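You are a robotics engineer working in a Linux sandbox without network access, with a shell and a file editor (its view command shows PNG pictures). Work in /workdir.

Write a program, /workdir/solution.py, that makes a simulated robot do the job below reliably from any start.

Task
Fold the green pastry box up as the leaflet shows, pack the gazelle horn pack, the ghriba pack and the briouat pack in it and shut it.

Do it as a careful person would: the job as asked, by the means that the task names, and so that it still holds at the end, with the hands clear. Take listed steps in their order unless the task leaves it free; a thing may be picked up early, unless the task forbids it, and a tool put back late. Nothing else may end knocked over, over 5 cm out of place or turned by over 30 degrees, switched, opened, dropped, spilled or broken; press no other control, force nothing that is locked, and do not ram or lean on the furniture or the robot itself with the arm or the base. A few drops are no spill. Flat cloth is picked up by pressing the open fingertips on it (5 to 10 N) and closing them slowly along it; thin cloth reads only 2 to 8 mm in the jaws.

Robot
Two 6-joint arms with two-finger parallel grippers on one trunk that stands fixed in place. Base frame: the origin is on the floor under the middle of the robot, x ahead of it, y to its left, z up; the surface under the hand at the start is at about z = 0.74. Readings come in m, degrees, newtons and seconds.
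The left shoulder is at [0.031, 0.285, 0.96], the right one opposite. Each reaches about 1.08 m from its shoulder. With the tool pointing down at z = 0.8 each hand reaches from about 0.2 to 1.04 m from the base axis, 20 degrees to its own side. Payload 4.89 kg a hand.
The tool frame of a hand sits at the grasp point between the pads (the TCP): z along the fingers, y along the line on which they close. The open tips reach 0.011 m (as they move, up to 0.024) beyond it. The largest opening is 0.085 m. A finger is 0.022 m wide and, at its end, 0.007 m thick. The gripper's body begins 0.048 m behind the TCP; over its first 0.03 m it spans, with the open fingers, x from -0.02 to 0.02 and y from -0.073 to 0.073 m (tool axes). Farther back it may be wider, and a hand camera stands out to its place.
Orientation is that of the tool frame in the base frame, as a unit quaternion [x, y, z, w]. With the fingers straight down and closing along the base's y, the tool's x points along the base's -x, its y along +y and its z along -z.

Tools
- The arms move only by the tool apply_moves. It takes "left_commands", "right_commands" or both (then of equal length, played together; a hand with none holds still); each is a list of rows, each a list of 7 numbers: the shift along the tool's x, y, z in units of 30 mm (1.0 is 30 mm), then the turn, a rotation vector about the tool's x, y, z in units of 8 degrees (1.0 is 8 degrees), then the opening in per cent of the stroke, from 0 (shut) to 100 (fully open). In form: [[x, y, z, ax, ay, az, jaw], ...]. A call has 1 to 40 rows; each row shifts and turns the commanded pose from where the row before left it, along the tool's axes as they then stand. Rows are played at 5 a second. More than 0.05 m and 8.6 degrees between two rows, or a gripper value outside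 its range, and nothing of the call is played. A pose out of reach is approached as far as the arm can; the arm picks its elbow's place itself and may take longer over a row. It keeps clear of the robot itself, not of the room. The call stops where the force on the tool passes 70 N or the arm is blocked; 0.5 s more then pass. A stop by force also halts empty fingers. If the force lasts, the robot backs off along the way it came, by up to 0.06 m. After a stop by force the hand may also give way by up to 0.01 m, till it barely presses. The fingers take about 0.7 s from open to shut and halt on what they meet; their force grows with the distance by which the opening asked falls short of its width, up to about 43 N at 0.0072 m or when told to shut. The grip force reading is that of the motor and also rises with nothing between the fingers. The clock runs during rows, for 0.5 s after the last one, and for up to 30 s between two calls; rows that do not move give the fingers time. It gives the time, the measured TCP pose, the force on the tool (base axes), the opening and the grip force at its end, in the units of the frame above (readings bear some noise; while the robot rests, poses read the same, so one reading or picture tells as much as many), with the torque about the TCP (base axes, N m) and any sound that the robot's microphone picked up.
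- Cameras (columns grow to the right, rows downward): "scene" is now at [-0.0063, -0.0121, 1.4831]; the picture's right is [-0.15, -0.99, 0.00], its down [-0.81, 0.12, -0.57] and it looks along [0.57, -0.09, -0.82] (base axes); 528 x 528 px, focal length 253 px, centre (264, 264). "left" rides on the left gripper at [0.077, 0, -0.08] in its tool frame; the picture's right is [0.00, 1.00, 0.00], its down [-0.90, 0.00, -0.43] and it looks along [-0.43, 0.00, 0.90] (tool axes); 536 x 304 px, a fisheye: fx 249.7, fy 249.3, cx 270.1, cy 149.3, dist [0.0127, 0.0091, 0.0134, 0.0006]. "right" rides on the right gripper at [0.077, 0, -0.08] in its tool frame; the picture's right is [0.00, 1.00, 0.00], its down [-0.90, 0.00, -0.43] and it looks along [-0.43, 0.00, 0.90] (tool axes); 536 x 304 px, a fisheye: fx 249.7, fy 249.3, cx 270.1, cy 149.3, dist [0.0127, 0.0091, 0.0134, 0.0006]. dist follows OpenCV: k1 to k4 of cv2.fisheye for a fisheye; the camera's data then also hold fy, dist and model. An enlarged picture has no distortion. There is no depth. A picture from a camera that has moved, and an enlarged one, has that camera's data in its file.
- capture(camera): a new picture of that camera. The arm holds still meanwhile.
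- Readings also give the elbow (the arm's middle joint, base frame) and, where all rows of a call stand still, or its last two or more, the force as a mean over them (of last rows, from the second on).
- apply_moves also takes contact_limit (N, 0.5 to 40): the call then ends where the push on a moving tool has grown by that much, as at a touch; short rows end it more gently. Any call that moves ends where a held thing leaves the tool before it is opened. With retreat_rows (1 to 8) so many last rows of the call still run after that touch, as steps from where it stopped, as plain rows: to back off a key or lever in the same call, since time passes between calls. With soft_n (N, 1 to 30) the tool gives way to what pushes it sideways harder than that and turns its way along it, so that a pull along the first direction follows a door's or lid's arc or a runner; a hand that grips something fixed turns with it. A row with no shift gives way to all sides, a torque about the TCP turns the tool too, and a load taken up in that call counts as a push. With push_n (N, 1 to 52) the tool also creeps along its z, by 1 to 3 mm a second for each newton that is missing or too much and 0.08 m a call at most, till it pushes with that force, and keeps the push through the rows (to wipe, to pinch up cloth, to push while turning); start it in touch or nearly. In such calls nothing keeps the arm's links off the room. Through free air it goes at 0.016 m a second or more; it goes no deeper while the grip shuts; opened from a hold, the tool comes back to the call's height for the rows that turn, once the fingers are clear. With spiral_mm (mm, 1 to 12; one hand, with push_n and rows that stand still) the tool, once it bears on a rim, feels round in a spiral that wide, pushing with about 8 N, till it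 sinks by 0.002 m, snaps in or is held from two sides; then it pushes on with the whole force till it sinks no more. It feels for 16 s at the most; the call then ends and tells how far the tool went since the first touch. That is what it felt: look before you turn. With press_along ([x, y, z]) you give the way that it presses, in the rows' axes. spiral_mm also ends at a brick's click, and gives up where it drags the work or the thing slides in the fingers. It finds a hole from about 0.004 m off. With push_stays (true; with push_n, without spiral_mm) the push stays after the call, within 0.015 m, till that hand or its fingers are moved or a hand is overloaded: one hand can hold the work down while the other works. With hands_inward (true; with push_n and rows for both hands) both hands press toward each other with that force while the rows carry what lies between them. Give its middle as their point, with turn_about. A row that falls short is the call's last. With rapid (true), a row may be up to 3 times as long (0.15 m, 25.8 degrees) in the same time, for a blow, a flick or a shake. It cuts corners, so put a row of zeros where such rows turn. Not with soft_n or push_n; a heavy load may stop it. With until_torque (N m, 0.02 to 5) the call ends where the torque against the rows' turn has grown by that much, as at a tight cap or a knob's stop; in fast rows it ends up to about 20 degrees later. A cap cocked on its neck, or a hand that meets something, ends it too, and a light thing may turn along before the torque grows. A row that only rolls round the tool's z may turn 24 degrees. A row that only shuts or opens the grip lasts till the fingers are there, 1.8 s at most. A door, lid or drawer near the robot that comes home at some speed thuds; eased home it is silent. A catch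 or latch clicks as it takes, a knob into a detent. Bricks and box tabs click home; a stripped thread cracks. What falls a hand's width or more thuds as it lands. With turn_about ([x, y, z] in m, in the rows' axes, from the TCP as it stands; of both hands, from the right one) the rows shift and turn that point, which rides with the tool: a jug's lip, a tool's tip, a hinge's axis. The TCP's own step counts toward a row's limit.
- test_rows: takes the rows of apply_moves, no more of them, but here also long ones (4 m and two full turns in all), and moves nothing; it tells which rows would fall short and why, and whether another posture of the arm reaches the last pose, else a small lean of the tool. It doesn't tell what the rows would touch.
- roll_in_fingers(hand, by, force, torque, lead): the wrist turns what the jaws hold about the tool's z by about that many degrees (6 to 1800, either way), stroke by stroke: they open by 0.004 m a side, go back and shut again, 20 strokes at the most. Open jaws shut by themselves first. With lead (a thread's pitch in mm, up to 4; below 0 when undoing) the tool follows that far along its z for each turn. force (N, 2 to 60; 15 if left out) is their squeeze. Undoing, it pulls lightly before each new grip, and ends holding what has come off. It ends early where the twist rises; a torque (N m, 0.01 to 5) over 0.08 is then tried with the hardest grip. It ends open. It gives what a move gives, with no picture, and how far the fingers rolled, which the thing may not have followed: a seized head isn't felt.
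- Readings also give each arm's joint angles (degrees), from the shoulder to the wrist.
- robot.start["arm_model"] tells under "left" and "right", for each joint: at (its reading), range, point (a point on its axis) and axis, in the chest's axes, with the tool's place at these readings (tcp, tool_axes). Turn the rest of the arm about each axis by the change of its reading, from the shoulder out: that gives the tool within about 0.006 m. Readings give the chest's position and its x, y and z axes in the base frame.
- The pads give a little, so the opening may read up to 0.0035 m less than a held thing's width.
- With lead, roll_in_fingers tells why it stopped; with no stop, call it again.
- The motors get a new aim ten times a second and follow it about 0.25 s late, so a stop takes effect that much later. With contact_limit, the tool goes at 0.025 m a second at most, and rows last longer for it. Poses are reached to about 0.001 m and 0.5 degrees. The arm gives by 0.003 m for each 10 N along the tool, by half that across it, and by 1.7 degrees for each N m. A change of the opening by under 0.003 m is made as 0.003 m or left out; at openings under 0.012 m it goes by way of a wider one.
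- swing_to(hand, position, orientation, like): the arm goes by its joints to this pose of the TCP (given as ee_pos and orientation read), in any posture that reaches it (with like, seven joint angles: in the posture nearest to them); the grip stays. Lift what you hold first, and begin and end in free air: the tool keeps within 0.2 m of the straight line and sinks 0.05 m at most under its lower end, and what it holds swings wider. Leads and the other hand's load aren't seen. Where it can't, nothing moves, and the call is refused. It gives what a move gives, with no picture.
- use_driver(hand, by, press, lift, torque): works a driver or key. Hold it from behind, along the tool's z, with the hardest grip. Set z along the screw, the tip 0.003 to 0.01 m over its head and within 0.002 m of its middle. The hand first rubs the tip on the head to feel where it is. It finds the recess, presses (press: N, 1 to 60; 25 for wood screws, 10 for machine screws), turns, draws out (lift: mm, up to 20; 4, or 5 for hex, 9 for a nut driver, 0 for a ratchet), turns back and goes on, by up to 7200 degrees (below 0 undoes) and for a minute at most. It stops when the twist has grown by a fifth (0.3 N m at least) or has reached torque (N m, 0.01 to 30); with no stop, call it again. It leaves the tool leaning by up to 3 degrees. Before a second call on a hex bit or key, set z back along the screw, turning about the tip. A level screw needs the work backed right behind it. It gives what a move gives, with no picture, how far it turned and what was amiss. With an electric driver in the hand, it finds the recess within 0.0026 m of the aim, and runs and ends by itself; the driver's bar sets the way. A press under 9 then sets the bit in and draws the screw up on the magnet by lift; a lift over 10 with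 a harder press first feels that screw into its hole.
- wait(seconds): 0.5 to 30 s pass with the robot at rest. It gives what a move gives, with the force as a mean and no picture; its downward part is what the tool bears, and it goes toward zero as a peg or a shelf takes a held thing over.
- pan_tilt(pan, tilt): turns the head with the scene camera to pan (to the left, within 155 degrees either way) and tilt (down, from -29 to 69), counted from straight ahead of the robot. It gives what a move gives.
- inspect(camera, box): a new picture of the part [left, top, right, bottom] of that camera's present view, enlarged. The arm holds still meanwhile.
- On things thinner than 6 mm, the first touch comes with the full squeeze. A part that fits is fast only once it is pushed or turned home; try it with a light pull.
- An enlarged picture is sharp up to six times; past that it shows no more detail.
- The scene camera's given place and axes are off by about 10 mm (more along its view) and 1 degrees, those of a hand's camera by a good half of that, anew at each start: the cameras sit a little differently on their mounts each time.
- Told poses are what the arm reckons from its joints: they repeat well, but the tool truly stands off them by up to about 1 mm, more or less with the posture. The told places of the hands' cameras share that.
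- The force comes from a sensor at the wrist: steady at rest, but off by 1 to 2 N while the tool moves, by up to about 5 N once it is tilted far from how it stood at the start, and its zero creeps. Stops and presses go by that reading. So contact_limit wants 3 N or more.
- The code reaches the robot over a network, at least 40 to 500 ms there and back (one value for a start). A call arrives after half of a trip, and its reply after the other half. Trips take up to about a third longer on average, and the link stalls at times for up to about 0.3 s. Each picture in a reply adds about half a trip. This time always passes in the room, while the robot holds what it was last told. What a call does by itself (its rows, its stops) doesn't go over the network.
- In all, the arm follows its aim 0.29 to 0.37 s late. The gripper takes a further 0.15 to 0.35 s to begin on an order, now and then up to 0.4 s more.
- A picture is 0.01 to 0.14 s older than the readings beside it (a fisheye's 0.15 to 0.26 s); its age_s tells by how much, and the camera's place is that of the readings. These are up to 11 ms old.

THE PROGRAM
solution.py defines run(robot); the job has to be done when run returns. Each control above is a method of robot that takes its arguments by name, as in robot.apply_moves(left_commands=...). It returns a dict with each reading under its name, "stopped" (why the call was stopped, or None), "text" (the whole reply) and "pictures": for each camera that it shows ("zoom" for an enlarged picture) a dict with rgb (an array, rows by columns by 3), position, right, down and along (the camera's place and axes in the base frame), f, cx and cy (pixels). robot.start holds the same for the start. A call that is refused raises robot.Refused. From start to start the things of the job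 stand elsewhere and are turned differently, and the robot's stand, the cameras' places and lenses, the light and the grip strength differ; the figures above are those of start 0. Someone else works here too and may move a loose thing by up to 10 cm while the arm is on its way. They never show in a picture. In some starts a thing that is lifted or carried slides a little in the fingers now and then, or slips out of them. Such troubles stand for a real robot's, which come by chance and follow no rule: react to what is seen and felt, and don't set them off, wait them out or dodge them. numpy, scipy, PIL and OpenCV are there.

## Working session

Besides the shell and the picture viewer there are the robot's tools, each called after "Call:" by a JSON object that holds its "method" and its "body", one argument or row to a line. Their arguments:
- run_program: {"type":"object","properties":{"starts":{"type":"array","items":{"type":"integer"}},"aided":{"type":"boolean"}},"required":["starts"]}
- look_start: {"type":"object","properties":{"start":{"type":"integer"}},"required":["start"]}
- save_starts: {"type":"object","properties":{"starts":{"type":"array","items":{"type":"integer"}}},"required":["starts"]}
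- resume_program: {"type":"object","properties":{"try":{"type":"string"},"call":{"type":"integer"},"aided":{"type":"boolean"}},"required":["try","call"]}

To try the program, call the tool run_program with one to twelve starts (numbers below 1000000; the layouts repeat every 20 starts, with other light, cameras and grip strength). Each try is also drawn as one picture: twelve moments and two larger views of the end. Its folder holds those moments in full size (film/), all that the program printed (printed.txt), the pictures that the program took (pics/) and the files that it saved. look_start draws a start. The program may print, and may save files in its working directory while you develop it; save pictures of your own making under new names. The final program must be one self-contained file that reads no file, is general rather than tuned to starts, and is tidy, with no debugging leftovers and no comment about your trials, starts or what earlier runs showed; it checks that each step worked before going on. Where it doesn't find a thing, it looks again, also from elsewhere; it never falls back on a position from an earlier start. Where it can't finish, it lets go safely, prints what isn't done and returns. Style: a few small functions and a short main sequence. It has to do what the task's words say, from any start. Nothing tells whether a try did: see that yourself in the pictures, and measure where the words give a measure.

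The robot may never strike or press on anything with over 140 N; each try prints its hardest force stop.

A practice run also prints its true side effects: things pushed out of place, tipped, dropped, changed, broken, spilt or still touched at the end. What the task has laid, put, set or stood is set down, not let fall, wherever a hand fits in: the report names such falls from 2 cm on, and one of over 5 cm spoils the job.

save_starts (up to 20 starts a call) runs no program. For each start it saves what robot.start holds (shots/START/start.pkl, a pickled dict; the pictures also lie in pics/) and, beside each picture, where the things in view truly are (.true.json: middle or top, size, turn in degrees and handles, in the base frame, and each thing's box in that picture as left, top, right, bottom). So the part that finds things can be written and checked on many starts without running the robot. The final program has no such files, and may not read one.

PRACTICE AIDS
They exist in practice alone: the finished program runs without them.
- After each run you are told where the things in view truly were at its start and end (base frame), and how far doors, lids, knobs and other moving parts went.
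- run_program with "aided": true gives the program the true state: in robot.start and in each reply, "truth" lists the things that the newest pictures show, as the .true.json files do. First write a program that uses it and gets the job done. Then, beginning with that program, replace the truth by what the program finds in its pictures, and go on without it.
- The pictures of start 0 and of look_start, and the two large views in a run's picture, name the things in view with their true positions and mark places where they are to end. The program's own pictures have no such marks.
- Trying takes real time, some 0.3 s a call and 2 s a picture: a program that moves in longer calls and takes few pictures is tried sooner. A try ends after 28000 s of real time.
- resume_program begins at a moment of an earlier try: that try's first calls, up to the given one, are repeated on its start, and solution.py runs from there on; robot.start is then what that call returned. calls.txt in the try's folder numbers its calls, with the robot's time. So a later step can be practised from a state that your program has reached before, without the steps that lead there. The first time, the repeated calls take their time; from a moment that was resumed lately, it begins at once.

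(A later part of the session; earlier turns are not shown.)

Call:
{"method": "run_program", "body": {
  "starts": [78,60,61,62,63,64,65,66,67,68,71,72]
}}

```text
start 78: the program ran to its end; ended at 1023 s after 433 calls; force stops 0; side effects: none; picture: runs/072_start78/film.png
truly, at the start (base frame, m): green pastry box middle [0.596, -0.073, 0.741], turned -87.0 degrees; gazelle horn pack middle [0.672, -0.339, 0.749], turned -107.0 degrees; green pastry box inside top [0.6, -0.073, 0.743], turned -87.0 degrees; ghriba pack middle [0.608, 0.231, 0.749], turned -75.0 degrees; briouat pack middle [0.824, -0.279, 0.749], turned 44.0 degrees; green pastry box left inner wall middle [0.585, 0.111, 0.741], turned to 0.0 degrees (shut 90.0, open 0.0); green pastry box left wall top middle [0.587, 0.082, 0.741], turned to 0.0 degrees (shut 90.0, open 0.0); green pastry box right inner wall middle [0.606, -0.257, 0.741], turned to 0.0 degrees (shut 90.0, open 0.0); green pastry box left back ear middle [0.673, 0.053, 0.741], turned to 0.0 degrees (shut 90.0, open 0.0); green pastry box right wall top middle [0.604, -0.228, 0.741], turned to 0.0 degrees (shut 90.0, open 0.0); green pastry box left outer wall middle [0.588, 0.052, 0.741], turned to -0.0 degrees (shut 90.0, open 0.0); green pastry box right outer wall middle [0.603, -0.198, 0.741], turned to -0.0 degrees (shut 90.0, open 0.0); green pastry box right front ear middle [0.518, -0.198, 0.741], turned to -0.0 degrees (shut 90.0, open 0.0); green pastry box left lid wing middle [0.76, 0.043, 0.741], turned to 0.0 degrees (shut 90.0, open 0.0); green pastry box left front ear middle [0.505, 0.043, 0.741], turned to -0.0 degrees (shut 90.0, open 0.0); green pastry box right back ear middle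 [0.686, -0.189, 0.741], turned to 0.0 degrees (shut 90.0, open 0.0)
truly, at the end (base frame, m): green pastry box middle [0.566, 0.001, 0.741], turned -90.0 degrees; ghriba pack middle [0.568, 0.06, 0.752], turned -89.0 degrees
truly, parts that move: green pastry box left inner wall turns from 90 (shut) to 0 (open) degrees: 0 at the start, 0 to 108.8 on the way, 86.2 at the end; green pastry box left wall top turns from 90 (shut) to 0 (open) degrees: 0 at the start, -0.8 to 99.2 on the way, 93 at the end; green pastry box right inner wall turns from 90 (shut) to 0 (open) degrees: 0 at the start, 0 to 107.6 on the way, 86.5 at the end; green pastry box left back ear turns from 90 (shut) to 0 (open) degrees: 0 at the start, -27.1 to 147.7 on the way, 89.5 at the end; green pastry box right wall top turns from 90 (shut) to 0 (open) degrees: 0 at the start, -0.5 to 98.2 on the way, 92.7 at the end; green pastry box left outer wall turns from 90 (shut) to 0 (open) degrees: -0 at the start, -0.1 to 90.3 on the way, 89.5 at the end; green pastry box right outer wall turns from 90 (shut) to 0 (open) degrees: -0 at the start, -0 to 90.1 on the way, 89.5 at the end; green pastry box right front ear turns from 90 (shut) to 0 (open) degrees: -0 at the start, -27.9 to 145.9 on the way, 89.5 at the end
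The box is folded, packed and shut.

start 60: the program ran to its end; ended at 1038 s after 440 calls; force stops 0; side effects: none; picture: runs/072_start60/film.png
truly, at the start (base frame, m): green pastry box middle [0.664, -0.108, 0.741], turned -83.0 degrees; gazelle horn pack middle [0.574, -0.417, 0.749], turned -164.0 degrees; green pastry box inside top [0.668, -0.108, 0.743], turned -83.0 degrees; ghriba pack middle [0.631, 0.195, 0.749], turned -62.0 degrees; briouat pack middle [0.847, -0.322, 0.749], turned 37.0 degrees; green pastry box left inner wall middle [0.64, 0.074, 0.741], turned to 0.0 degrees (shut 90.0, open 0.0); green pastry box left front ear middle [0.565, 0.0, 0.741], turned to -0.0 degrees (shut 90.0, open 0.0); green pastry box left wall top middle [0.644, 0.045, 0.741], turned to 0.0 degrees (shut 90.0, open 0.0); green pastry box left outer wall middle [0.648, 0.016, 0.741], turned to -0.0 degrees (shut 90.0, open 0.0); green pastry box left back ear middle [0.732, 0.022, 0.741], turned to 0.0 degrees (shut 90.0, open 0.0); green pastry box right inner wall middle [0.688, -0.291, 0.741], turned to 0.0 degrees (shut 90.0, open 0.0); green pastry box front wall middle [0.58, -0.119, 0.741], turned to 0.0 degrees (shut 90.0, open 0.0); green pastry box right wall top middle [0.684, -0.262, 0.741], turned to 0.0 degrees (shut 90.0, open 0.0); green pastry box right front ear middle [0.596, -0.239, 0.741], turned to -0.0 degrees (shut 90.0, open 0.0); green pastry box right outer wall middle [0.68, -0.232, 0.741], turned to -0.0 degrees (shut 90.0, open 0.0); green pastry box back wall middle [0.749, -0.097, 0.741], turned to -0.0 degrees (shut 90.0, open 0.0)
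truly, at the end (base frame, m): green pastry box middle [0.592, 0.002, 0.741], turned -92.0 degrees; ghriba pack middle [0.596, 0.058, 0.752], turned -92.0 degrees; briouat pack middle [0.593, 0.003, 0.752], turned 88.0 degrees
truly, parts that move: green pastry box left inner wall turns from 90 (shut) to 0 (open) degrees: 0 at the start, 0 to 98.7 on the way, 86.5 at the end; green pastry box left front ear turns from 90 (shut) to 0 (open) degrees: -0 at the start, -26.4 to 143.7 on the way, 89.5 at the end; green pastry box left wall top turns from 90 (shut) to 0 (open) degrees: 0 at the start, -1 to 99 on the way, 92.7 at the end; green pastry box left outer wall turns from 90 (shut) to 0 (open) degrees: -0 at the start, -0.1 to 90.2 on the way, 89.5 at the end; green pastry box left back ear turns from 90 (shut) to 0 (open) degrees: 0 at the start, -24.3 to 148.7 on the way, 89.5 at the end; green pastry box right inner wall turns from 90 (shut) to 0 (open) degrees: 0 at the start, 0 to 109.2 on the way, 86.9 at the end; green pastry box front wall turns from 90 (shut) to 0 (open) degrees: 0 at the start, 0 to 145.6 on the way, 89.2 at the end; green pastry box right wall top turns from 90 (shut) to 0 (open) degrees: 0 at the start, -0.6 to 97.7 on the way, 92.3 at the end
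packing the gazelle horn pack: the pack has moved
The box is folded, packed and shut.

start 61: the program ran to its end; ended at 1184 s after 446 calls; force stops 0; side effects: none; picture: runs/072_start61/film.png
truly, at the start (base frame, m): green pastry box middle [0.534, 0.151, 0.741], turned -120.0 degrees; gazelle horn pack middle [0.538, -0.117, 0.749], turned 115.0 degrees; green pastry box inside top [0.538, 0.149, 0.743], turned -120.0 degrees; ghriba pack middle [0.449, 0.4, 0.749], turned -121.0 degrees; briouat pack middle [0.491, -0.308, 0.749], turned -1.0 degrees; green pastry box left inner wall middle [0.626, 0.31, 0.741], turned to 0.0 degrees (shut 90.0, open 0.0); green pastry box left wall top middle [0.612, 0.285, 0.741], turned to 0.0 degrees (shut 90.0, open 0.0); green pastry box left outer wall middle [0.597, 0.259, 0.741], turned to -0.0 degrees (shut 90.0, open 0.0); green pastry box left front ear middle [0.522, 0.297, 0.741], turned to -0.0 degrees (shut 90.0, open 0.0); green pastry box left back ear middle [0.668, 0.213, 0.741], turned to 0.0 degrees (shut 90.0, open 0.0); green pastry box left lid wing middle [0.736, 0.158, 0.741], turned to 0.0 degrees (shut 90.0, open 0.0); green pastry box front wall middle [0.46, 0.193, 0.741], turned to 0.0 degrees (shut 90.0, open 0.0); green pastry box right lid wing middle [0.63, -0.027, 0.741], turned to 0.0 degrees (shut 90.0, open 0.0); green pastry box back wall middle [0.609, 0.108, 0.741], turned to -0.0 degrees (shut 90.0, open 0.0); green pastry box right back ear middle [0.547, 0.004, 0.741], turned to 0.0 degrees (shut 90.0, open 0.0); green pastry box lid middle [0.681, 0.066, 0.741], turned to -0.0 degrees (shut 90.0, open 0.0)
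truly, at the end (base frame, m): green pastry box middle [0.557, 0.001, 0.741], turned -89.0 degrees; ghriba pack middle [0.56, 0.056, 0.752], turned 91.0 degrees
truly, parts that move: green pastry box left inner wall turns from 90 (shut) to 0 (open) degrees: 0 at the start, 0 to 100.1 on the way, 86.6 at the end; green pastry box left wall top turns from 90 (shut) to 0 (open) degrees: 0 at the start, -1.3 to 99.1 on the way, 92.6 at the end; green pastry box left outer wall turns from 90 (shut) to 0 (open) degrees: -0 at the start, -0.1 to 90.5 on the way, 89.5 at the end; green pastry box left front ear turns from 90 (shut) to 0 (open) degrees: -0 at the start, -29.6 to 145.4 on the way, 89.5 at the end; green pastry box left back ear turns from 90 (shut) to 0 (open) degrees: 0 at the start, -27.1 to 147.5 on the way, 89.5 at the end; green pastry box left lid wing turns from 90 (shut) to 0 (open) degrees: 0 at the start, 0 to 152.2 on the way, 91 at the end; green pastry box front wall turns from 90 (shut) to 0 (open) degrees: 0 at the start, 0 to 147.1 on the way, 89.5 at the end; green pastry box right lid wing turns from 90 (shut) to 0 (open) degrees: 0 at the start, 0 to 148.2 on the way, 88.8 at the end
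The box is folded, packed and shut.

start 62: the program ran to its end; ended at 1031 s after 450 calls; force stops 0; side effects: none; picture: runs/072_start62/film.png
truly, at the start (base frame, m): green pastry box middle [0.584, 0.109, 0.741], turned -144.0 degrees; gazelle horn pack middle [0.556, -0.289, 0.749], turned 173.0 degrees; green pastry box inside top [0.587, 0.105, 0.743], turned -144.0 degrees; ghriba pack middle [0.666, 0.361, 0.749], turned 41.0 degrees; briouat pack middle [0.656, -0.248, 0.749], turned -173.0 degrees; green pastry box left front ear middle [0.632, 0.248, 0.741], turned to -0.0 degrees (shut 90.0, open 0.0); green pastry box left wall top middle [0.709, 0.2, 0.741], turned to 0.0 degrees (shut 90.0, open 0.0); green pastry box left inner wall middle [0.733, 0.218, 0.741], turned to 0.0 degrees (shut 90.0, open 0.0); green pastry box left outer wall middle [0.685, 0.183, 0.741], turned to -0.0 degrees (shut 90.0, open 0.0); green pastry box front wall middle [0.534, 0.177, 0.741], turned to 0.0 degrees (shut 90.0, open 0.0); green pastry box right lid wing middle [0.6, -0.092, 0.741], turned to 0.0 degrees (shut 90.0, open 0.0); green pastry box right back ear middle [0.537, -0.031, 0.741], turned to 0.0 degrees (shut 90.0, open 0.0); green pastry box left back ear middle [0.731, 0.112, 0.741], turned to 0.0 degrees (shut 90.0, open 0.0); green pastry box right inner wall middle [0.436, 0.0, 0.741], turned to 0.0 degrees (shut 90.0, open 0.0); green pastry box right wall top middle [0.459, 0.017, 0.741], turned to 0.0 degrees (shut 90.0, open 0.0); green pastry box lid middle [0.684, -0.028, 0.741], turned to -0.0 degrees (shut 90.0, open 0.0)
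truly, at the end (base frame, m): green pastry box middle [0.573, -0.002, 0.741], turned -90.0 degrees; gazelle horn pack middle [0.574, -0.061, 0.752], turned -90.0 degrees; ghriba pack middle [0.572, 0.054, 0.752], turned 91.0 degrees
truly, parts that move: green pastry box left front ear turns from 90 (shut) to 0 (open) degrees: -0 at the start, -30 to 147.9 on the way, 89.5 at the end; green pastry box left wall top turns from 90 (shut) to 0 (open) degrees: 0 at the start, -1 to 98.8 on the way, 92.5 at the end; green pastry box left inner wall turns from 90 (shut) to 0 (open) degrees: 0 at the start, 0 to 107.4 on the way, 86.7 at the end; green pastry box left outer wall turns from 90 (shut) to 0 (open) degrees: -0 at the start, -0.1 to 90.5 on the way, 89.5 at the end; green pastry box front wall turns from 90 (shut) to 0 (open) degrees: 0 at the start, 0 to 147.2 on the way, 89.2 at the end; green pastry box right lid wing turns from 90 (shut) to 0 (open) degrees: 0 at the start, 0 to 150.3 on the way, 89.8 at the end; green pastry box right back ear turns from 90 (shut) to 0 (open) degrees: 0 at the start, -24.8 to 144.9 on the way, 89.5 at the end; green pastry box left back ear turns from 90 (shut) to 0 (open) degrees: 0 at the start, -24.8 to 146.4 on the way, 89.5 at the end
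The box is folded, packed and shut.

start 63: the program ran to its end; ended at 1088 s after 485 calls; force stops 0; side effects: none; picture: runs/072_start63/film.png
truly, at the start (base frame, m): green pastry box middle [0.627, 0.038, 0.741], turned -21.0 degrees; gazelle horn pack middle [0.595, -0.248, 0.749], turned 15.0 degrees; green pastry box inside top [0.629, 0.042, 0.743], turned -21.0 degrees; ghriba pack middle [0.565, 0.328, 0.749], turned 96.0 degrees; briouat pack middle [0.735, -0.199, 0.749], turned 38.0 degrees; green pastry box tuck flap middle [0.716, 0.271, 0.741], turned to -0.0 degrees (shut 90.0, open 0.0); green pastry box left lid wing middle [0.589, 0.236, 0.741], turned to 0.0 degrees (shut 90.0, open 0.0); green pastry box lid middle [0.688, 0.196, 0.741], turned to -0.0 degrees (shut 90.0, open 0.0); green pastry box right front ear middle [0.71, -0.084, 0.741], turned to -0.0 degrees (shut 90.0, open 0.0); green pastry box front wall middle [0.597, -0.042, 0.741], turned to 0.0 degrees (shut 90.0, open 0.0); green pastry box right lid wing middle [0.788, 0.16, 0.741], turned to 0.0 degrees (shut 90.0, open 0.0); green pastry box left back ear middle [0.544, 0.16, 0.741], turned to 0.0 degrees (shut 90.0, open 0.0); green pastry box back wall middle [0.658, 0.118, 0.741], turned to -0.0 degrees (shut 90.0, open 0.0); green pastry box left front ear middle [0.484, 0.002, 0.741], turned to -0.0 degrees (shut 90.0, open 0.0); green pastry box right outer wall middle [0.744, -0.007, 0.741], turned to -0.0 degrees (shut 90.0, open 0.0); green pastry box right wall top middle [0.772, -0.017, 0.741], turned to 0.0 degrees (shut 90.0, open 0.0)
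truly, at the end (base frame, m): green pastry box middle [0.587, 0.0, 0.741], turned -91.0 degrees; ghriba pack middle [0.586, 0.058, 0.752], turned 90.0 degrees
truly, parts that move: green pastry box tuck flap turns from 90 (shut) to 0 (open) degrees: -0 at the start, -0.1 to 103.3 on the way, 88.2 at the end; green pastry box left lid wing turns from 90 (shut) to 0 (open) degrees: 0 at the start, 0 to 153.3 on the way, 91.7 at the end; green pastry box lid turns from 90 (shut) to 0 (open) degrees: -0 at the start, -0 to 91.4 on the way, 91.3 at the end; green pastry box right front ear turns from 90 (shut) to 0 (open) degrees: -0 at the start, -27.9 to 147.6 on the way, 89.5 at the end; green pastry box front wall turns from 90 (shut) to 0 (open) degrees: 0 at the start, 0 to 146.8 on the way, 89.5 at the end; green pastry box right lid wing turns from 90 (shut) to 0 (open) degrees: 0 at the start, 0 to 151.8 on the way, 90.7 at the end; green pastry box left back ear turns from 90 (shut) to 0 (open) degrees: 0 at the start, -24.5 to 144.8 on the way, 89.5 at the end; green pastry box back wall turns from 90 (shut) to 0 (open) degrees: -0 at the start, -0 to 146.3 on the way, 91 at the end
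packing the ghriba pack: stopped in row 3 (left hand): the held thing left the tool; the commanded pose is now the measured one
The box is folded, packed and shut.

start 64: the program ran to its end; ended at 1005 s after 449 calls; force stops 0; side effects: none; picture: runs/072_start64/film.png
truly, at the start (base frame, m): green pastry box middle [0.68, -0.02, 0.741], turned -165.0 degrees; gazelle horn pack middle [0.601, -0.385, 0.749], turned 71.0 degrees; green pastry box inside top [0.681, -0.024, 0.743], turned -165.0 degrees; ghriba pack middle [0.664, 0.299, 0.749], turned 152.0 degrees; briouat pack middle [0.512, -0.248, 0.749], turned 0.0 degrees; green pastry box right lid wing middle [0.622, -0.213, 0.741], turned to 0.0 degrees (shut 90.0, open 0.0); green pastry box tuck flap middle [0.745, -0.261, 0.741], turned to -0.0 degrees (shut 90.0, open 0.0); green pastry box right front ear middle [0.541, 0.029, 0.741], turned to -0.0 degrees (shut 90.0, open 0.0); green pastry box front wall middle [0.658, 0.062, 0.741], turned to 0.0 degrees (shut 90.0, open 0.0); green pastry box lid middle [0.724, -0.184, 0.741], turned to -0.0 degrees (shut 90.0, open 0.0); green pastry box right back ear middle [0.585, -0.133, 0.741], turned to 0.0 degrees (shut 90.0, open 0.0); green pastry box right outer wall middle [0.559, -0.053, 0.741], turned to -0.0 degrees (shut 90.0, open 0.0); green pastry box right wall top middle [0.531, -0.061, 0.741], turned to 0.0 degrees (shut 90.0, open 0.0); green pastry box right inner wall middle [0.502, -0.069, 0.741], turned to 0.0 degrees (shut 90.0, open 0.0); green pastry box left front ear middle [0.775, 0.092, 0.741], turned to -0.0 degrees (shut 90.0, open 0.0); green pastry box back wall middle [0.702, -0.103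, 0.741], turned to -0.0 degrees (shut 90.0, open 0.0)
truly, at the end (base frame, m): green pastry box middle [0.579, -0.004, 0.741], turned -90.0 degrees; ghriba pack middle [0.58, 0.052, 0.752], turned 90.0 degrees
truly, parts that move: green pastry box right lid wing turns from 90 (shut) to 0 (open) degrees: 0 at the start, 0 to 150.3 on the way, 89.8 at the end; green pastry box tuck flap turns from 90 (shut) to 0 (open) degrees: -0 at the start, -0 to 102.5 on the way, 88.2 at the end; green pastry box right front ear turns from 90 (shut) to 0 (open) degrees: -0 at the start, -26.5 to 143.7 on the way, 89.5 at the end; green pastry box front wall turns from 90 (shut) to 0 (open) degrees: 0 at the start, 0 to 145.7 on the way, 89.4 at the end; green pastry box lid turns from 90 (shut) to 0 (open) degrees: -0 at the start, -0.3 to 91.3 on the way, 91.3 at the end; green pastry box right back ear turns from 90 (shut) to 0 (open) degrees: 0 at the start, -21.7 to 146 on the way, 89.5 at the end; green pastry box right outer wall turns from 90 (shut) to 0 (open) degrees: -0 at the start, -0 to 90.3 on the way, 89.5 at the end; green pastry box right wall top turns from 90 (shut) to 0 (open) degrees: 0 at the start, -0.5 to 97.7 on the way, 92.4 at the end
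The box is folded, packed and shut.

start 65: the program ran to its end; ended at 1144 s after 472 calls; force stops 0; side effects: none; picture: runs/072_start65/film.png
truly, at the start (base frame, m): green pastry box middle [0.687, -0.022, 0.741], turned -26.0 degrees; gazelle horn pack middle [0.622, -0.343, 0.749], turned 22.0 degrees; green pastry box inside top [0.689, -0.018, 0.743], turned -26.0 degrees; ghriba pack middle [0.575, 0.259, 0.749], turned 99.0 degrees; briouat pack middle [0.538, -0.236, 0.749], turned 99.0 degrees; green pastry box left lid wing middle [0.668, 0.179, 0.741], turned to 0.0 degrees (shut 90.0, open 0.0); green pastry box left back ear middle [0.616, 0.107, 0.741], turned to 0.0 degrees (shut 90.0, open 0.0); green pastry box lid middle [0.763, 0.13, 0.741], turned to -0.0 degrees (shut 90.0, open 0.0); green pastry box left wall top middle [0.548, 0.047, 0.741], turned to 0.0 degrees (shut 90.0, open 0.0); green pastry box tuck flap middle [0.798, 0.202, 0.741], turned to -0.0 degrees (shut 90.0, open 0.0); green pastry box left outer wall middle [0.575, 0.034, 0.741], turned to -0.0 degrees (shut 90.0, open 0.0); green pastry box back wall middle [0.725, 0.055, 0.741], turned to -0.0 degrees (shut 90.0, open 0.0); green pastry box left inner wall middle [0.522, 0.06, 0.741], turned to 0.0 degrees (shut 90.0, open 0.0); green pastry box left front ear middle [0.541, -0.044, 0.741], turned to -0.0 degrees (shut 90.0, open 0.0); green pastry box right lid wing middle [0.858, 0.084, 0.741], turned to 0.0 degrees (shut 90.0, open 0.0); green pastry box right back ear middle [0.833, 0.0, 0.741], turned to 0.0 degrees (shut 90.0, open 0.0)
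truly, at the end (base frame, m): green pastry box middle [0.581, 0.0, 0.741], turned -88.0 degrees; ghriba pack middle [0.578, 0.056, 0.752], turned 93.0 degrees
truly, parts that move: green pastry box left lid wing turns from 90 (shut) to 0 (open) degrees: 0 at the start, 0 to 151.7 on the way, 90.7 at the end; green pastry box left back ear turns from 90 (shut) to 0 (open) degrees: 0 at the start, -27.8 to 147.5 on the way, 89.5 at the end; green pastry box lid turns from 90 (shut) to 0 (open) degrees: -0 at the start, -0.5 to 91.1 on the way, 91.1 at the end; green pastry box left wall top turns from 90 (shut) to 0 (open) degrees: 0 at the start, -1.3 to 99 on the way, 92.9 at the end; green pastry box tuck flap turns from 90 (shut) to 0 (open) degrees: -0 at the start, -0 to 104.8 on the way, 88.4 at the end; green pastry box left outer wall turns from 90 (shut) to 0 (open) degrees: -0 at the start, -0.1 to 90.5 on the way, 89.5 at the end; green pastry box back wall turns from 90 (shut) to 0 (open) degrees: -0 at the start, -0 to 147.8 on the way, 91.2 at the end; green pastry box left inner wall turns from 90 (shut) to 0 (open) degrees: 0 at the start, 0 to 107.7 on the way, 86.4 at the end
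The box is folded, packed and shut.

start 66: the program ran to its end; ended at 1032 s after 465 calls; force stops 0; side effects: none; picture: runs/072_start66/film.png
truly, at the start (base frame, m): green pastry box middle [0.626, 0.1, 0.741], turned -145.0 degrees; gazelle horn pack middle [0.518, -0.272, 0.749], turned -50.0 degrees; green pastry box inside top [0.629, 0.097, 0.743], turned -145.0 degrees; ghriba pack middle [0.647, 0.391, 0.749], turned -100.0 degrees; briouat pack middle [0.632, -0.345, 0.749], turned 177.0 degrees; green pastry box front wall middle [0.578, 0.171, 0.741], turned to 0.0 degrees (shut 90.0, open 0.0); green pastry box right lid wing middle [0.636, -0.101, 0.741], turned to 0.0 degrees (shut 90.0, open 0.0); green pastry box left front ear middle [0.678, 0.238, 0.741], turned to -0.0 degrees (shut 90.0, open 0.0); green pastry box right back ear middle [0.575, -0.038, 0.741], turned to 0.0 degrees (shut 90.0, open 0.0); green pastry box right inner wall middle [0.475, -0.004, 0.741], turned to 0.0 degrees (shut 90.0, open 0.0); green pastry box right front ear middle [0.479, 0.101, 0.741], turned to -0.0 degrees (shut 90.0, open 0.0); green pastry box right wall top middle [0.499, 0.012, 0.741], turned to 0.0 degrees (shut 90.0, open 0.0); green pastry box left outer wall middle [0.729, 0.171, 0.741], turned to -0.0 degrees (shut 90.0, open 0.0); green pastry box right outer wall middle [0.524, 0.029, 0.741], turned to -0.0 degrees (shut 90.0, open 0.0); green pastry box left wall top middle [0.754, 0.188, 0.741], turned to 0.0 degrees (shut 90.0, open 0.0); green pastry box lid middle [0.723, -0.039, 0.741], turned to -0.0 degrees (shut 90.0, open 0.0)
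truly, at the end (base frame, m): green pastry box middle [0.586, 0.001, 0.741], turned -90.0 degrees; gazelle horn pack middle [0.587, -0.056, 0.752], turned -90.0 degrees; ghriba pack middle [0.589, 0.058, 0.752], turned -90.0 degrees; briouat pack middle [0.588, 0.001, 0.752], turned -90.0 degrees
truly, parts that move: green pastry box front wall turns from 90 (shut) to 0 (open) degrees: 0 at the start, 0 to 146.5 on the way, 89.3 at the end; green pastry box right lid wing turns from 90 (shut) to 0 (open) degrees: 0 at the start, 0 to 150 on the way, 89.5 at the end; green pastry box left front ear turns from 90 (shut) to 0 (open) degrees: -0 at the start, -27.9 to 145.7 on the way, 89.5 at the end; green pastry box right back ear turns from 90 (shut) to 0 (open) degrees: 0 at the start, -23.9 to 146.7 on the way, 89.5 at the end; green pastry box right inner wall turns from 90 (shut) to 0 (open) degrees: 0 at the start, 0 to 108.7 on the way, 85.7 at the end; green pastry box right front ear turns from 90 (shut) to 0 (open) degrees: -0 at the start, -27.9 to 144.8 on the way, 89.5 at the end; green pastry box right wall top turns from 90 (shut) to 0 (open) degrees: 0 at the start, -0.5 to 98.3 on the way, 93.5 at the end; green pastry box left outer wall turns from 90 (shut) to 0 (open) degrees: -0 at the start, -0.1 to 90.4 on the way, 89.5 at the end
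packing the ghriba pack: stopped in row 8 (left hand): the held thing left the tool; the commanded pose is now the measured one
The box is folded, packed and shut.

start 67: the program ran to its end; ended at 1018 s after 440 calls; force stops 0; side effects: none; picture: runs/072_start67/film.png
truly, at the start (base frame, m): green pastry box middle [0.57, -0.119, 0.741], turned -53.0 degrees; gazelle horn pack middle [0.609, -0.407, 0.749], turned 102.0 degrees; green pastry box inside top [0.573, -0.116, 0.743], turned -53.0 degrees; ghriba pack middle [0.564, 0.251, 0.749], turned 178.0 degrees; briouat pack middle [0.794, -0.334, 0.749], turned 154.0 degrees; green pastry box left lid wing middle [0.641, 0.07, 0.741], turned to 0.0 degrees (shut 90.0, open 0.0); green pastry box left back ear middle [0.563, 0.029, 0.741], turned to 0.0 degrees (shut 90.0, open 0.0); green pastry box lid middle [0.705, -0.016, 0.741], turned to -0.0 degrees (shut 90.0, open 0.0); green pastry box left wall top middle [0.476, 0.004, 0.741], turned to 0.0 degrees (shut 90.0, open 0.0); green pastry box left outer wall middle [0.494, -0.019, 0.741], turned to -0.0 degrees (shut 90.0, open 0.0); green pastry box left inner wall middle [0.458, 0.028, 0.741], turned to 0.0 degrees (shut 90.0, open 0.0); green pastry box back wall middle [0.638, -0.067, 0.741], turned to -0.0 degrees (shut 90.0, open 0.0); green pastry box tuck flap middle [0.768, 0.033, 0.741], turned to -0.0 degrees (shut 90.0, open 0.0); green pastry box right front ear middle [0.577, -0.266, 0.741], turned to -0.0 degrees (shut 90.0, open 0.0); green pastry box right inner wall middle [0.682, -0.265, 0.741], turned to 0.0 degrees (shut 90.0, open 0.0); green pastry box left front ear middle [0.43, -0.074,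 0.741], turned to -0.0 degrees (shut 90.0, open 0.0)
truly, at the end (base frame, m): green pastry box middle [0.583, 0.002, 0.741], turned -91.0 degrees; ghriba pack middle [0.586, 0.06, 0.752], turned -92.0 degrees
truly, parts that move: green pastry box left lid wing turns from 90 (shut) to 0 (open) degrees: 0 at the start, 0 to 151.8 on the way, 90.8 at the end; green pastry box left back ear turns from 90 (shut) to 0 (open) degrees: 0 at the start, -27.8 to 148 on the way, 89.5 at the end; green pastry box lid turns from 90 (shut) to 0 (open) degrees: -0 at the start, -0.7 to 91 on the way, 91 at the end; green pastry box left wall top turns from 90 (shut) to 0 (open) degrees: 0 at the start, -1 to 99.2 on the way, 92.6 at the end; green pastry box left outer wall turns from 90 (shut) to 0 (open) degrees: -0 at the start, -0.1 to 90.3 on the way, 89.5 at the end; green pastry box left inner wall turns from 90 (shut) to 0 (open) degrees: 0 at the start, 0 to 108.7 on the way, 86.6 at the end; green pastry box back wall turns from 90 (shut) to 0 (open) degrees: -0 at the start, -0 to 147.6 on the way, 91.3 at the end; green pastry box tuck flap turns from 90 (shut) to 0 (open) degrees: -0 at the start, -0 to 106.6 on the way, 88.5 at the end
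moving a pack aside: the fingers missed the pack
The box is folded, packed and shut.

start 68: the program ran to its end; ended at 1127 s after 465 calls; force stops 0; side effects: none; picture: runs/072_start68/film.png
truly, at the start (base frame, m): green pastry box middle [0.633, -0.065, 0.741], turned 4.0 degrees; gazelle horn pack middle [0.583, -0.269, 0.749], turned 110.0 degrees; green pastry box inside top [0.633, -0.061, 0.743], turned 4.0 degrees; ghriba pack middle [0.459, 0.311, 0.749], turned 177.0 degrees; briouat pack middle [0.775, -0.252, 0.749], turned -153.0 degrees; green pastry box tuck flap middle [0.617, 0.184, 0.741], turned to -0.0 degrees (shut 90.0, open 0.0); green pastry box lid middle [0.622, 0.104, 0.741], turned to -0.0 degrees (shut 90.0, open 0.0); green pastry box left lid wing middle [0.516, 0.099, 0.741], turned to 0.0 degrees (shut 90.0, open 0.0); green pastry box right lid wing middle [0.728, 0.112, 0.741], turned to 0.0 degrees (shut 90.0, open 0.0); green pastry box back wall middle [0.628, 0.02, 0.741], turned to -0.0 degrees (shut 90.0, open 0.0); green pastry box left back ear middle [0.507, 0.011, 0.741], turned to 0.0 degrees (shut 90.0, open 0.0); green pastry box right back ear middle [0.748, 0.026, 0.741], turned to 0.0 degrees (shut 90.0, open 0.0); green pastry box left outer wall middle [0.508, -0.073, 0.741], turned to -0.0 degrees (shut 90.0, open 0.0); green pastry box right outer wall middle [0.758, -0.057, 0.741], turned to -0.0 degrees (shut 90.0, open 0.0); green pastry box left wall top middle [0.479, -0.075, 0.741], turned to 0.0 degrees (shut 90.0, open 0.0); green pastry box right wall top middle [0.788, -0.056, 0.741], turned to 0.0 degrees (shut 90.0, open 0.0)
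truly, at the end (base frame, m): green pastry box middle [0.573, -0.001, 0.741], turned -91.0 degrees; ghriba pack middle [0.573, 0.057, 0.752], turned -91.0 degrees
truly, parts that move: green pastry box tuck flap turns from 90 (shut) to 0 (open) degrees: -0 at the start, -0.3 to 103 on the way, 88.5 at the end; green pastry box lid turns from 90 (shut) to 0 (open) degrees: -0 at the start, -0 to 91 on the way, 91 at the end; green pastry box left lid wing turns from 90 (shut) to 0 (open) degrees: 0 at the start, 0 to 150.8 on the way, 90.1 at the end; green pastry box right lid wing turns from 90 (shut) to 0 (open) degrees: 0 at the start, 0 to 151.4 on the way, 90.5 at the end; green pastry box back wall turns from 90 (shut) to 0 (open) degrees: -0 at the start, -0 to 146 on the way, 91.3 at the end; green pastry box left back ear turns from 90 (shut) to 0 (open) degrees: 0 at the start, -23.5 to 145.8 on the way, 89.5 at the end; green pastry box right back ear turns from 90 (shut) to 0 (open) degrees: 0 at the start, -23.5 to 143.5 on the way, 89.5 at the end; green pastry box left outer wall turns from 90 (shut) to 0 (open) degrees: -0 at the start, -0.1 to 90.4 on the way, 89.5 at the end
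moving a pack aside: the fingers came down on something
The box is folded, packed and shut.

start 71: the program ran to its end; ended at 1129 s after 443 calls; force stops 0; side effects: none; picture: runs/072_start71/film.png
truly, at the start (base frame, m): green pastry box middle [0.641, -0.132, 0.741], turned 1.0 degrees; gazelle horn pack middle [0.745, -0.351, 0.749], turned 60.0 degrees; green pastry box inside top [0.641, -0.128, 0.743], turned 1.0 degrees; ghriba pack middle [0.478, 0.183, 0.749], turned -21.0 degrees; briouat pack middle [0.628, -0.412, 0.749], turned -22.0 degrees; green pastry box tuck flap middle [0.638, 0.118, 0.741], turned to -0.0 degrees (shut 90.0, open 0.0); green pastry box lid middle [0.639, 0.038, 0.741], turned to -0.0 degrees (shut 90.0, open 0.0); green pastry box left lid wing middle [0.533, 0.038, 0.741], turned to 0.0 degrees (shut 90.0, open 0.0); green pastry box right lid wing middle [0.745, 0.04, 0.741], turned to 0.0 degrees (shut 90.0, open 0.0); green pastry box back wall middle [0.64, -0.046, 0.741], turned to -0.0 degrees (shut 90.0, open 0.0); green pastry box left back ear middle [0.519, -0.049, 0.741], turned to 0.0 degrees (shut 90.0, open 0.0); green pastry box right back ear middle [0.761, -0.046, 0.741], turned to 0.0 degrees (shut 90.0, open 0.0); green pastry box left front ear middle [0.521, -0.217, 0.741], turned to -0.0 degrees (shut 90.0, open 0.0); green pastry box front wall middle [0.642, -0.217, 0.741], turned to 0.0 degrees (shut 90.0, open 0.0); green pastry box left outer wall middle [0.516, -0.133, 0.741], turned to -0.0 degrees (shut 90.0, open 0.0); green pastry box right front ear middle [0.763, -0.215, 0.741], turned to -0.0 degrees (shut 90.0, open 0.0)
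truly, at the end (base frame, m): green pastry box middle [0.584, -0.002, 0.741], turned -90.0 degrees; ghriba pack middle [0.584, 0.051, 0.752], turned -89.0 degrees; briouat pack middle [0.586, -0.005, 0.752], turned 91.0 degrees
truly, parts that move: green pastry box tuck flap turns from 90 (shut) to 0 (open) degrees: -0 at the start, -0 to 105.8 on the way, 88.4 at the end; green pastry box lid turns from 90 (shut) to 0 (open) degrees: -0 at the start, -0.3 to 91.1 on the way, 91.1 at the end; green pastry box left lid wing turns from 90 (shut) to 0 (open) degrees: 0 at the start, 0 to 153.2 on the way, 91.6 at the end; green pastry box right lid wing turns from 90 (shut) to 0 (open) degrees: 0 at the start, 0 to 148 on the way, 88.8 at the end; green pastry box back wall turns from 90 (shut) to 0 (open) degrees: -0 at the start, -0 to 147.1 on the way, 91.2 at the end; green pastry box left back ear turns from 90 (shut) to 0 (open) degrees: 0 at the start, -27 to 146.9 on the way, 89.5 at the end; green pastry box right back ear turns from 90 (shut) to 0 (open) degrees: 0 at the start, -27 to 147.5 on the way, 89.5 at the end; green pastry box left front ear turns from 90 (shut) to 0 (open) degrees: -0 at the start, -27.9 to 147.3 on the way, 89.5 at the end
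The box is folded, packed and shut.

start 72: the program ran to its end; ended at 1092 s after 477 calls; force stops 0; side effects: none; picture: runs/072_start72/film.png
truly, at the start (base frame, m): green pastry box middle [0.541, 0.121, 0.741], turned 84.0 degrees; gazelle horn pack middle [0.412, -0.248, 0.749], turned 30.0 degrees; green pastry box inside top [0.537, 0.121, 0.743], turned 84.0 degrees; ghriba pack middle [0.509, 0.47, 0.749], turned 70.0 degrees; briouat pack middle [0.602, -0.16, 0.749], turned 129.0 degrees; green pastry box right inner wall middle [0.559, 0.304, 0.741], turned to 0.0 degrees (shut 90.0, open 0.0); green pastry box right wall top middle [0.556, 0.275, 0.741], turned to 0.0 degrees (shut 90.0, open 0.0); green pastry box right front ear middle [0.636, 0.233, 0.741], turned to -0.0 degrees (shut 90.0, open 0.0); green pastry box right outer wall middle [0.553, 0.245, 0.741], turned to -0.0 degrees (shut 90.0, open 0.0); green pastry box right back ear middle [0.469, 0.249, 0.741], turned to 0.0 degrees (shut 90.0, open 0.0); green pastry box left inner wall middle [0.522, -0.062, 0.741], turned to 0.0 degrees (shut 90.0, open 0.0); green pastry box front wall middle [0.625, 0.112, 0.741], turned to 0.0 degrees (shut 90.0, open 0.0); green pastry box left wall top middle [0.525, -0.033, 0.741], turned to 0.0 degrees (shut 90.0, open 0.0); green pastry box left front ear middle [0.612, -0.008, 0.741], turned to -0.0 degrees (shut 90.0, open 0.0); green pastry box left outer wall middle [0.528, -0.004, 0.741], turned to -0.0 degrees (shut 90.0, open 0.0); green pastry box right lid wing middle [0.381, 0.244, 0.741], turned to 0.0 degrees (shut 90.0, open 0.0)
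truly, at the end (base frame, m): green pastry box middle [0.541, -0.003, 0.741], turned -93.0 degrees; gazelle horn pack middle [0.536, -0.062, 0.752], turned 87.0 degrees; ghriba pack middle [0.544, 0.053, 0.752], turned 87.0 degrees; briouat pack middle [0.541, -0.004, 0.752], turned 86.0 degrees; green pastry box right lid wing middle [0.535, -0.09, 0.813], turned to 89.3 degrees (shut 90.0, open 0.0); green pastry box right wall top middle [0.536, -0.098, 0.794], turned to 92.2 degrees (shut 90.0, open 0.0)
truly, parts that move: green pastry box right inner wall turns from 90 (shut) to 0 (open) degrees: 0 at the start, 0 to 109.4 on the way, 87.1 at the end; green pastry box right wall top turns from 90 (shut) to 0 (open) degrees: 0 at the start, -0.4 to 98 on the way, 92.2 at the end; green pastry box right front ear turns from 90 (shut) to 0 (open) degrees: -0 at the start, -27.2 to 146.4 on the way, 89.5 at the end; green pastry box right outer wall turns from 90 (shut) to 0 (open) degrees: -0 at the start, -0.1 to 90.5 on the way, 89.5 at the end; green pastry box right back ear turns from 90 (shut) to 0 (open) degrees: 0 at the start, -27.8 to 144.7 on the way, 89.5 at the end; green pastry box left inner wall turns from 90 (shut) to 0 (open) degrees: 0 at the start, 0 to 108.5 on the way, 86.9 at the end; green pastry box front wall turns from 90 (shut) to 0 (open) degrees: 0 at the start, 0 to 145.9 on the way, 90.9 at the end; green pastry box left wall top turns from 90 (shut) to 0 (open) degrees: 0 at the start, -1.3 to 94.7 on the way, 92.3 at the end
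shutting the lid: stopped in row 3 (right hand): the held thing left the tool; the commanded pose is now the measured one
Stopped: shutting the lid. Not done: close
```

```bash
cd /workdir && cp solution.py sol_072.py && cat ends.py && python3 ends.py 072 && cat runs/072_start72/printed.txt && tail -40 runs/072_start72/calls.txt | cut -c1-220; ls runs/072_start72/pics | tail -20
```

```text
import sys,glob,re
from PIL import Image,ImageDraw
run=sys.argv[1]; dirs=sorted(glob.glob('runs/%s_start*'%run),key=lambda d:int(d.split('start')[1]))
S=210; im=Image.new('RGB',(6*S,((len(dirs)+2)//3)*S))
for i,d in enumerate(dirs):
    z=sorted(glob.glob(d+'/pics/*zoom.png'))
    for k,f in enumerate((z[-3],z[-1])):
        p=Image.open(f).convert('RGB'); p=p.resize((S,S),Image.LANCZOS); ImageDraw.Draw(p).text((3,3),d.split('start')[1],fill=(255,255,0)); im.paste(p,((i%3*2+k)*S,i//3*S))
im.save('pics/ends.png')
shutting the lid: stopped in row 3 (right hand): the held thing left the tool; the commanded pose is now the measured one
Stopped: shutting the lid. Not done: close
438 958.9 s apply_moves
439 960.2 s apply_moves
440 961.6 s apply_moves
441 965.4 s apply_moves
442 966.3 s apply_moves
443 966.4 s inspect
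444 972.6 s apply_moves
445 973.5 s apply_moves
446 973.6 s inspect
447 978.0 s apply_moves
448 980.9 s apply_moves
449 985.6 s apply_moves
450 986.5 s apply_moves
451 988.5 s apply_moves
452 990.4 s apply_moves
453 997.6 s apply_moves
454 1000.3 s apply_moves
455 1020.9 s wait
456 1022.2 s apply_moves
457 1023.4 s apply_moves
458 1027.7 s apply_moves
459 1028.6 s apply_moves
460 1028.7 s inspect
461 1035.4 s apply_moves
462 1036.3 s apply_moves
463 1036.4 s inspect
464 1040.8 s apply_moves
465 1043.8 s apply_moves
466 1047.5 s apply_moves
467 1048.5 s apply_moves
468 1051.3 s apply_moves
469 1053.2 s apply_moves
470 1060.4 s apply_moves
471 1063.1 s apply_moves
472 1083.7 s wait
473 1085.0 s apply_moves
474 1086.2 s apply_moves
475 1091.4 s apply_moves
476 1092.4 s apply_moves
477 1092.4 s inspect
462_right.json
462_right.png
469_zoom.json
469_zoom.png
477_zoom.json
477_zoom.png
478_zoom.json
478_zoom.png
481_zoom.json
481_zoom.png
492_zoom.json
492_zoom.png
495_zoom.json
495_zoom.png
510_zoom.json
510_zoom.png
513_zoom.json
513_zoom.png
528_zoom.json
528_zoom.png
```

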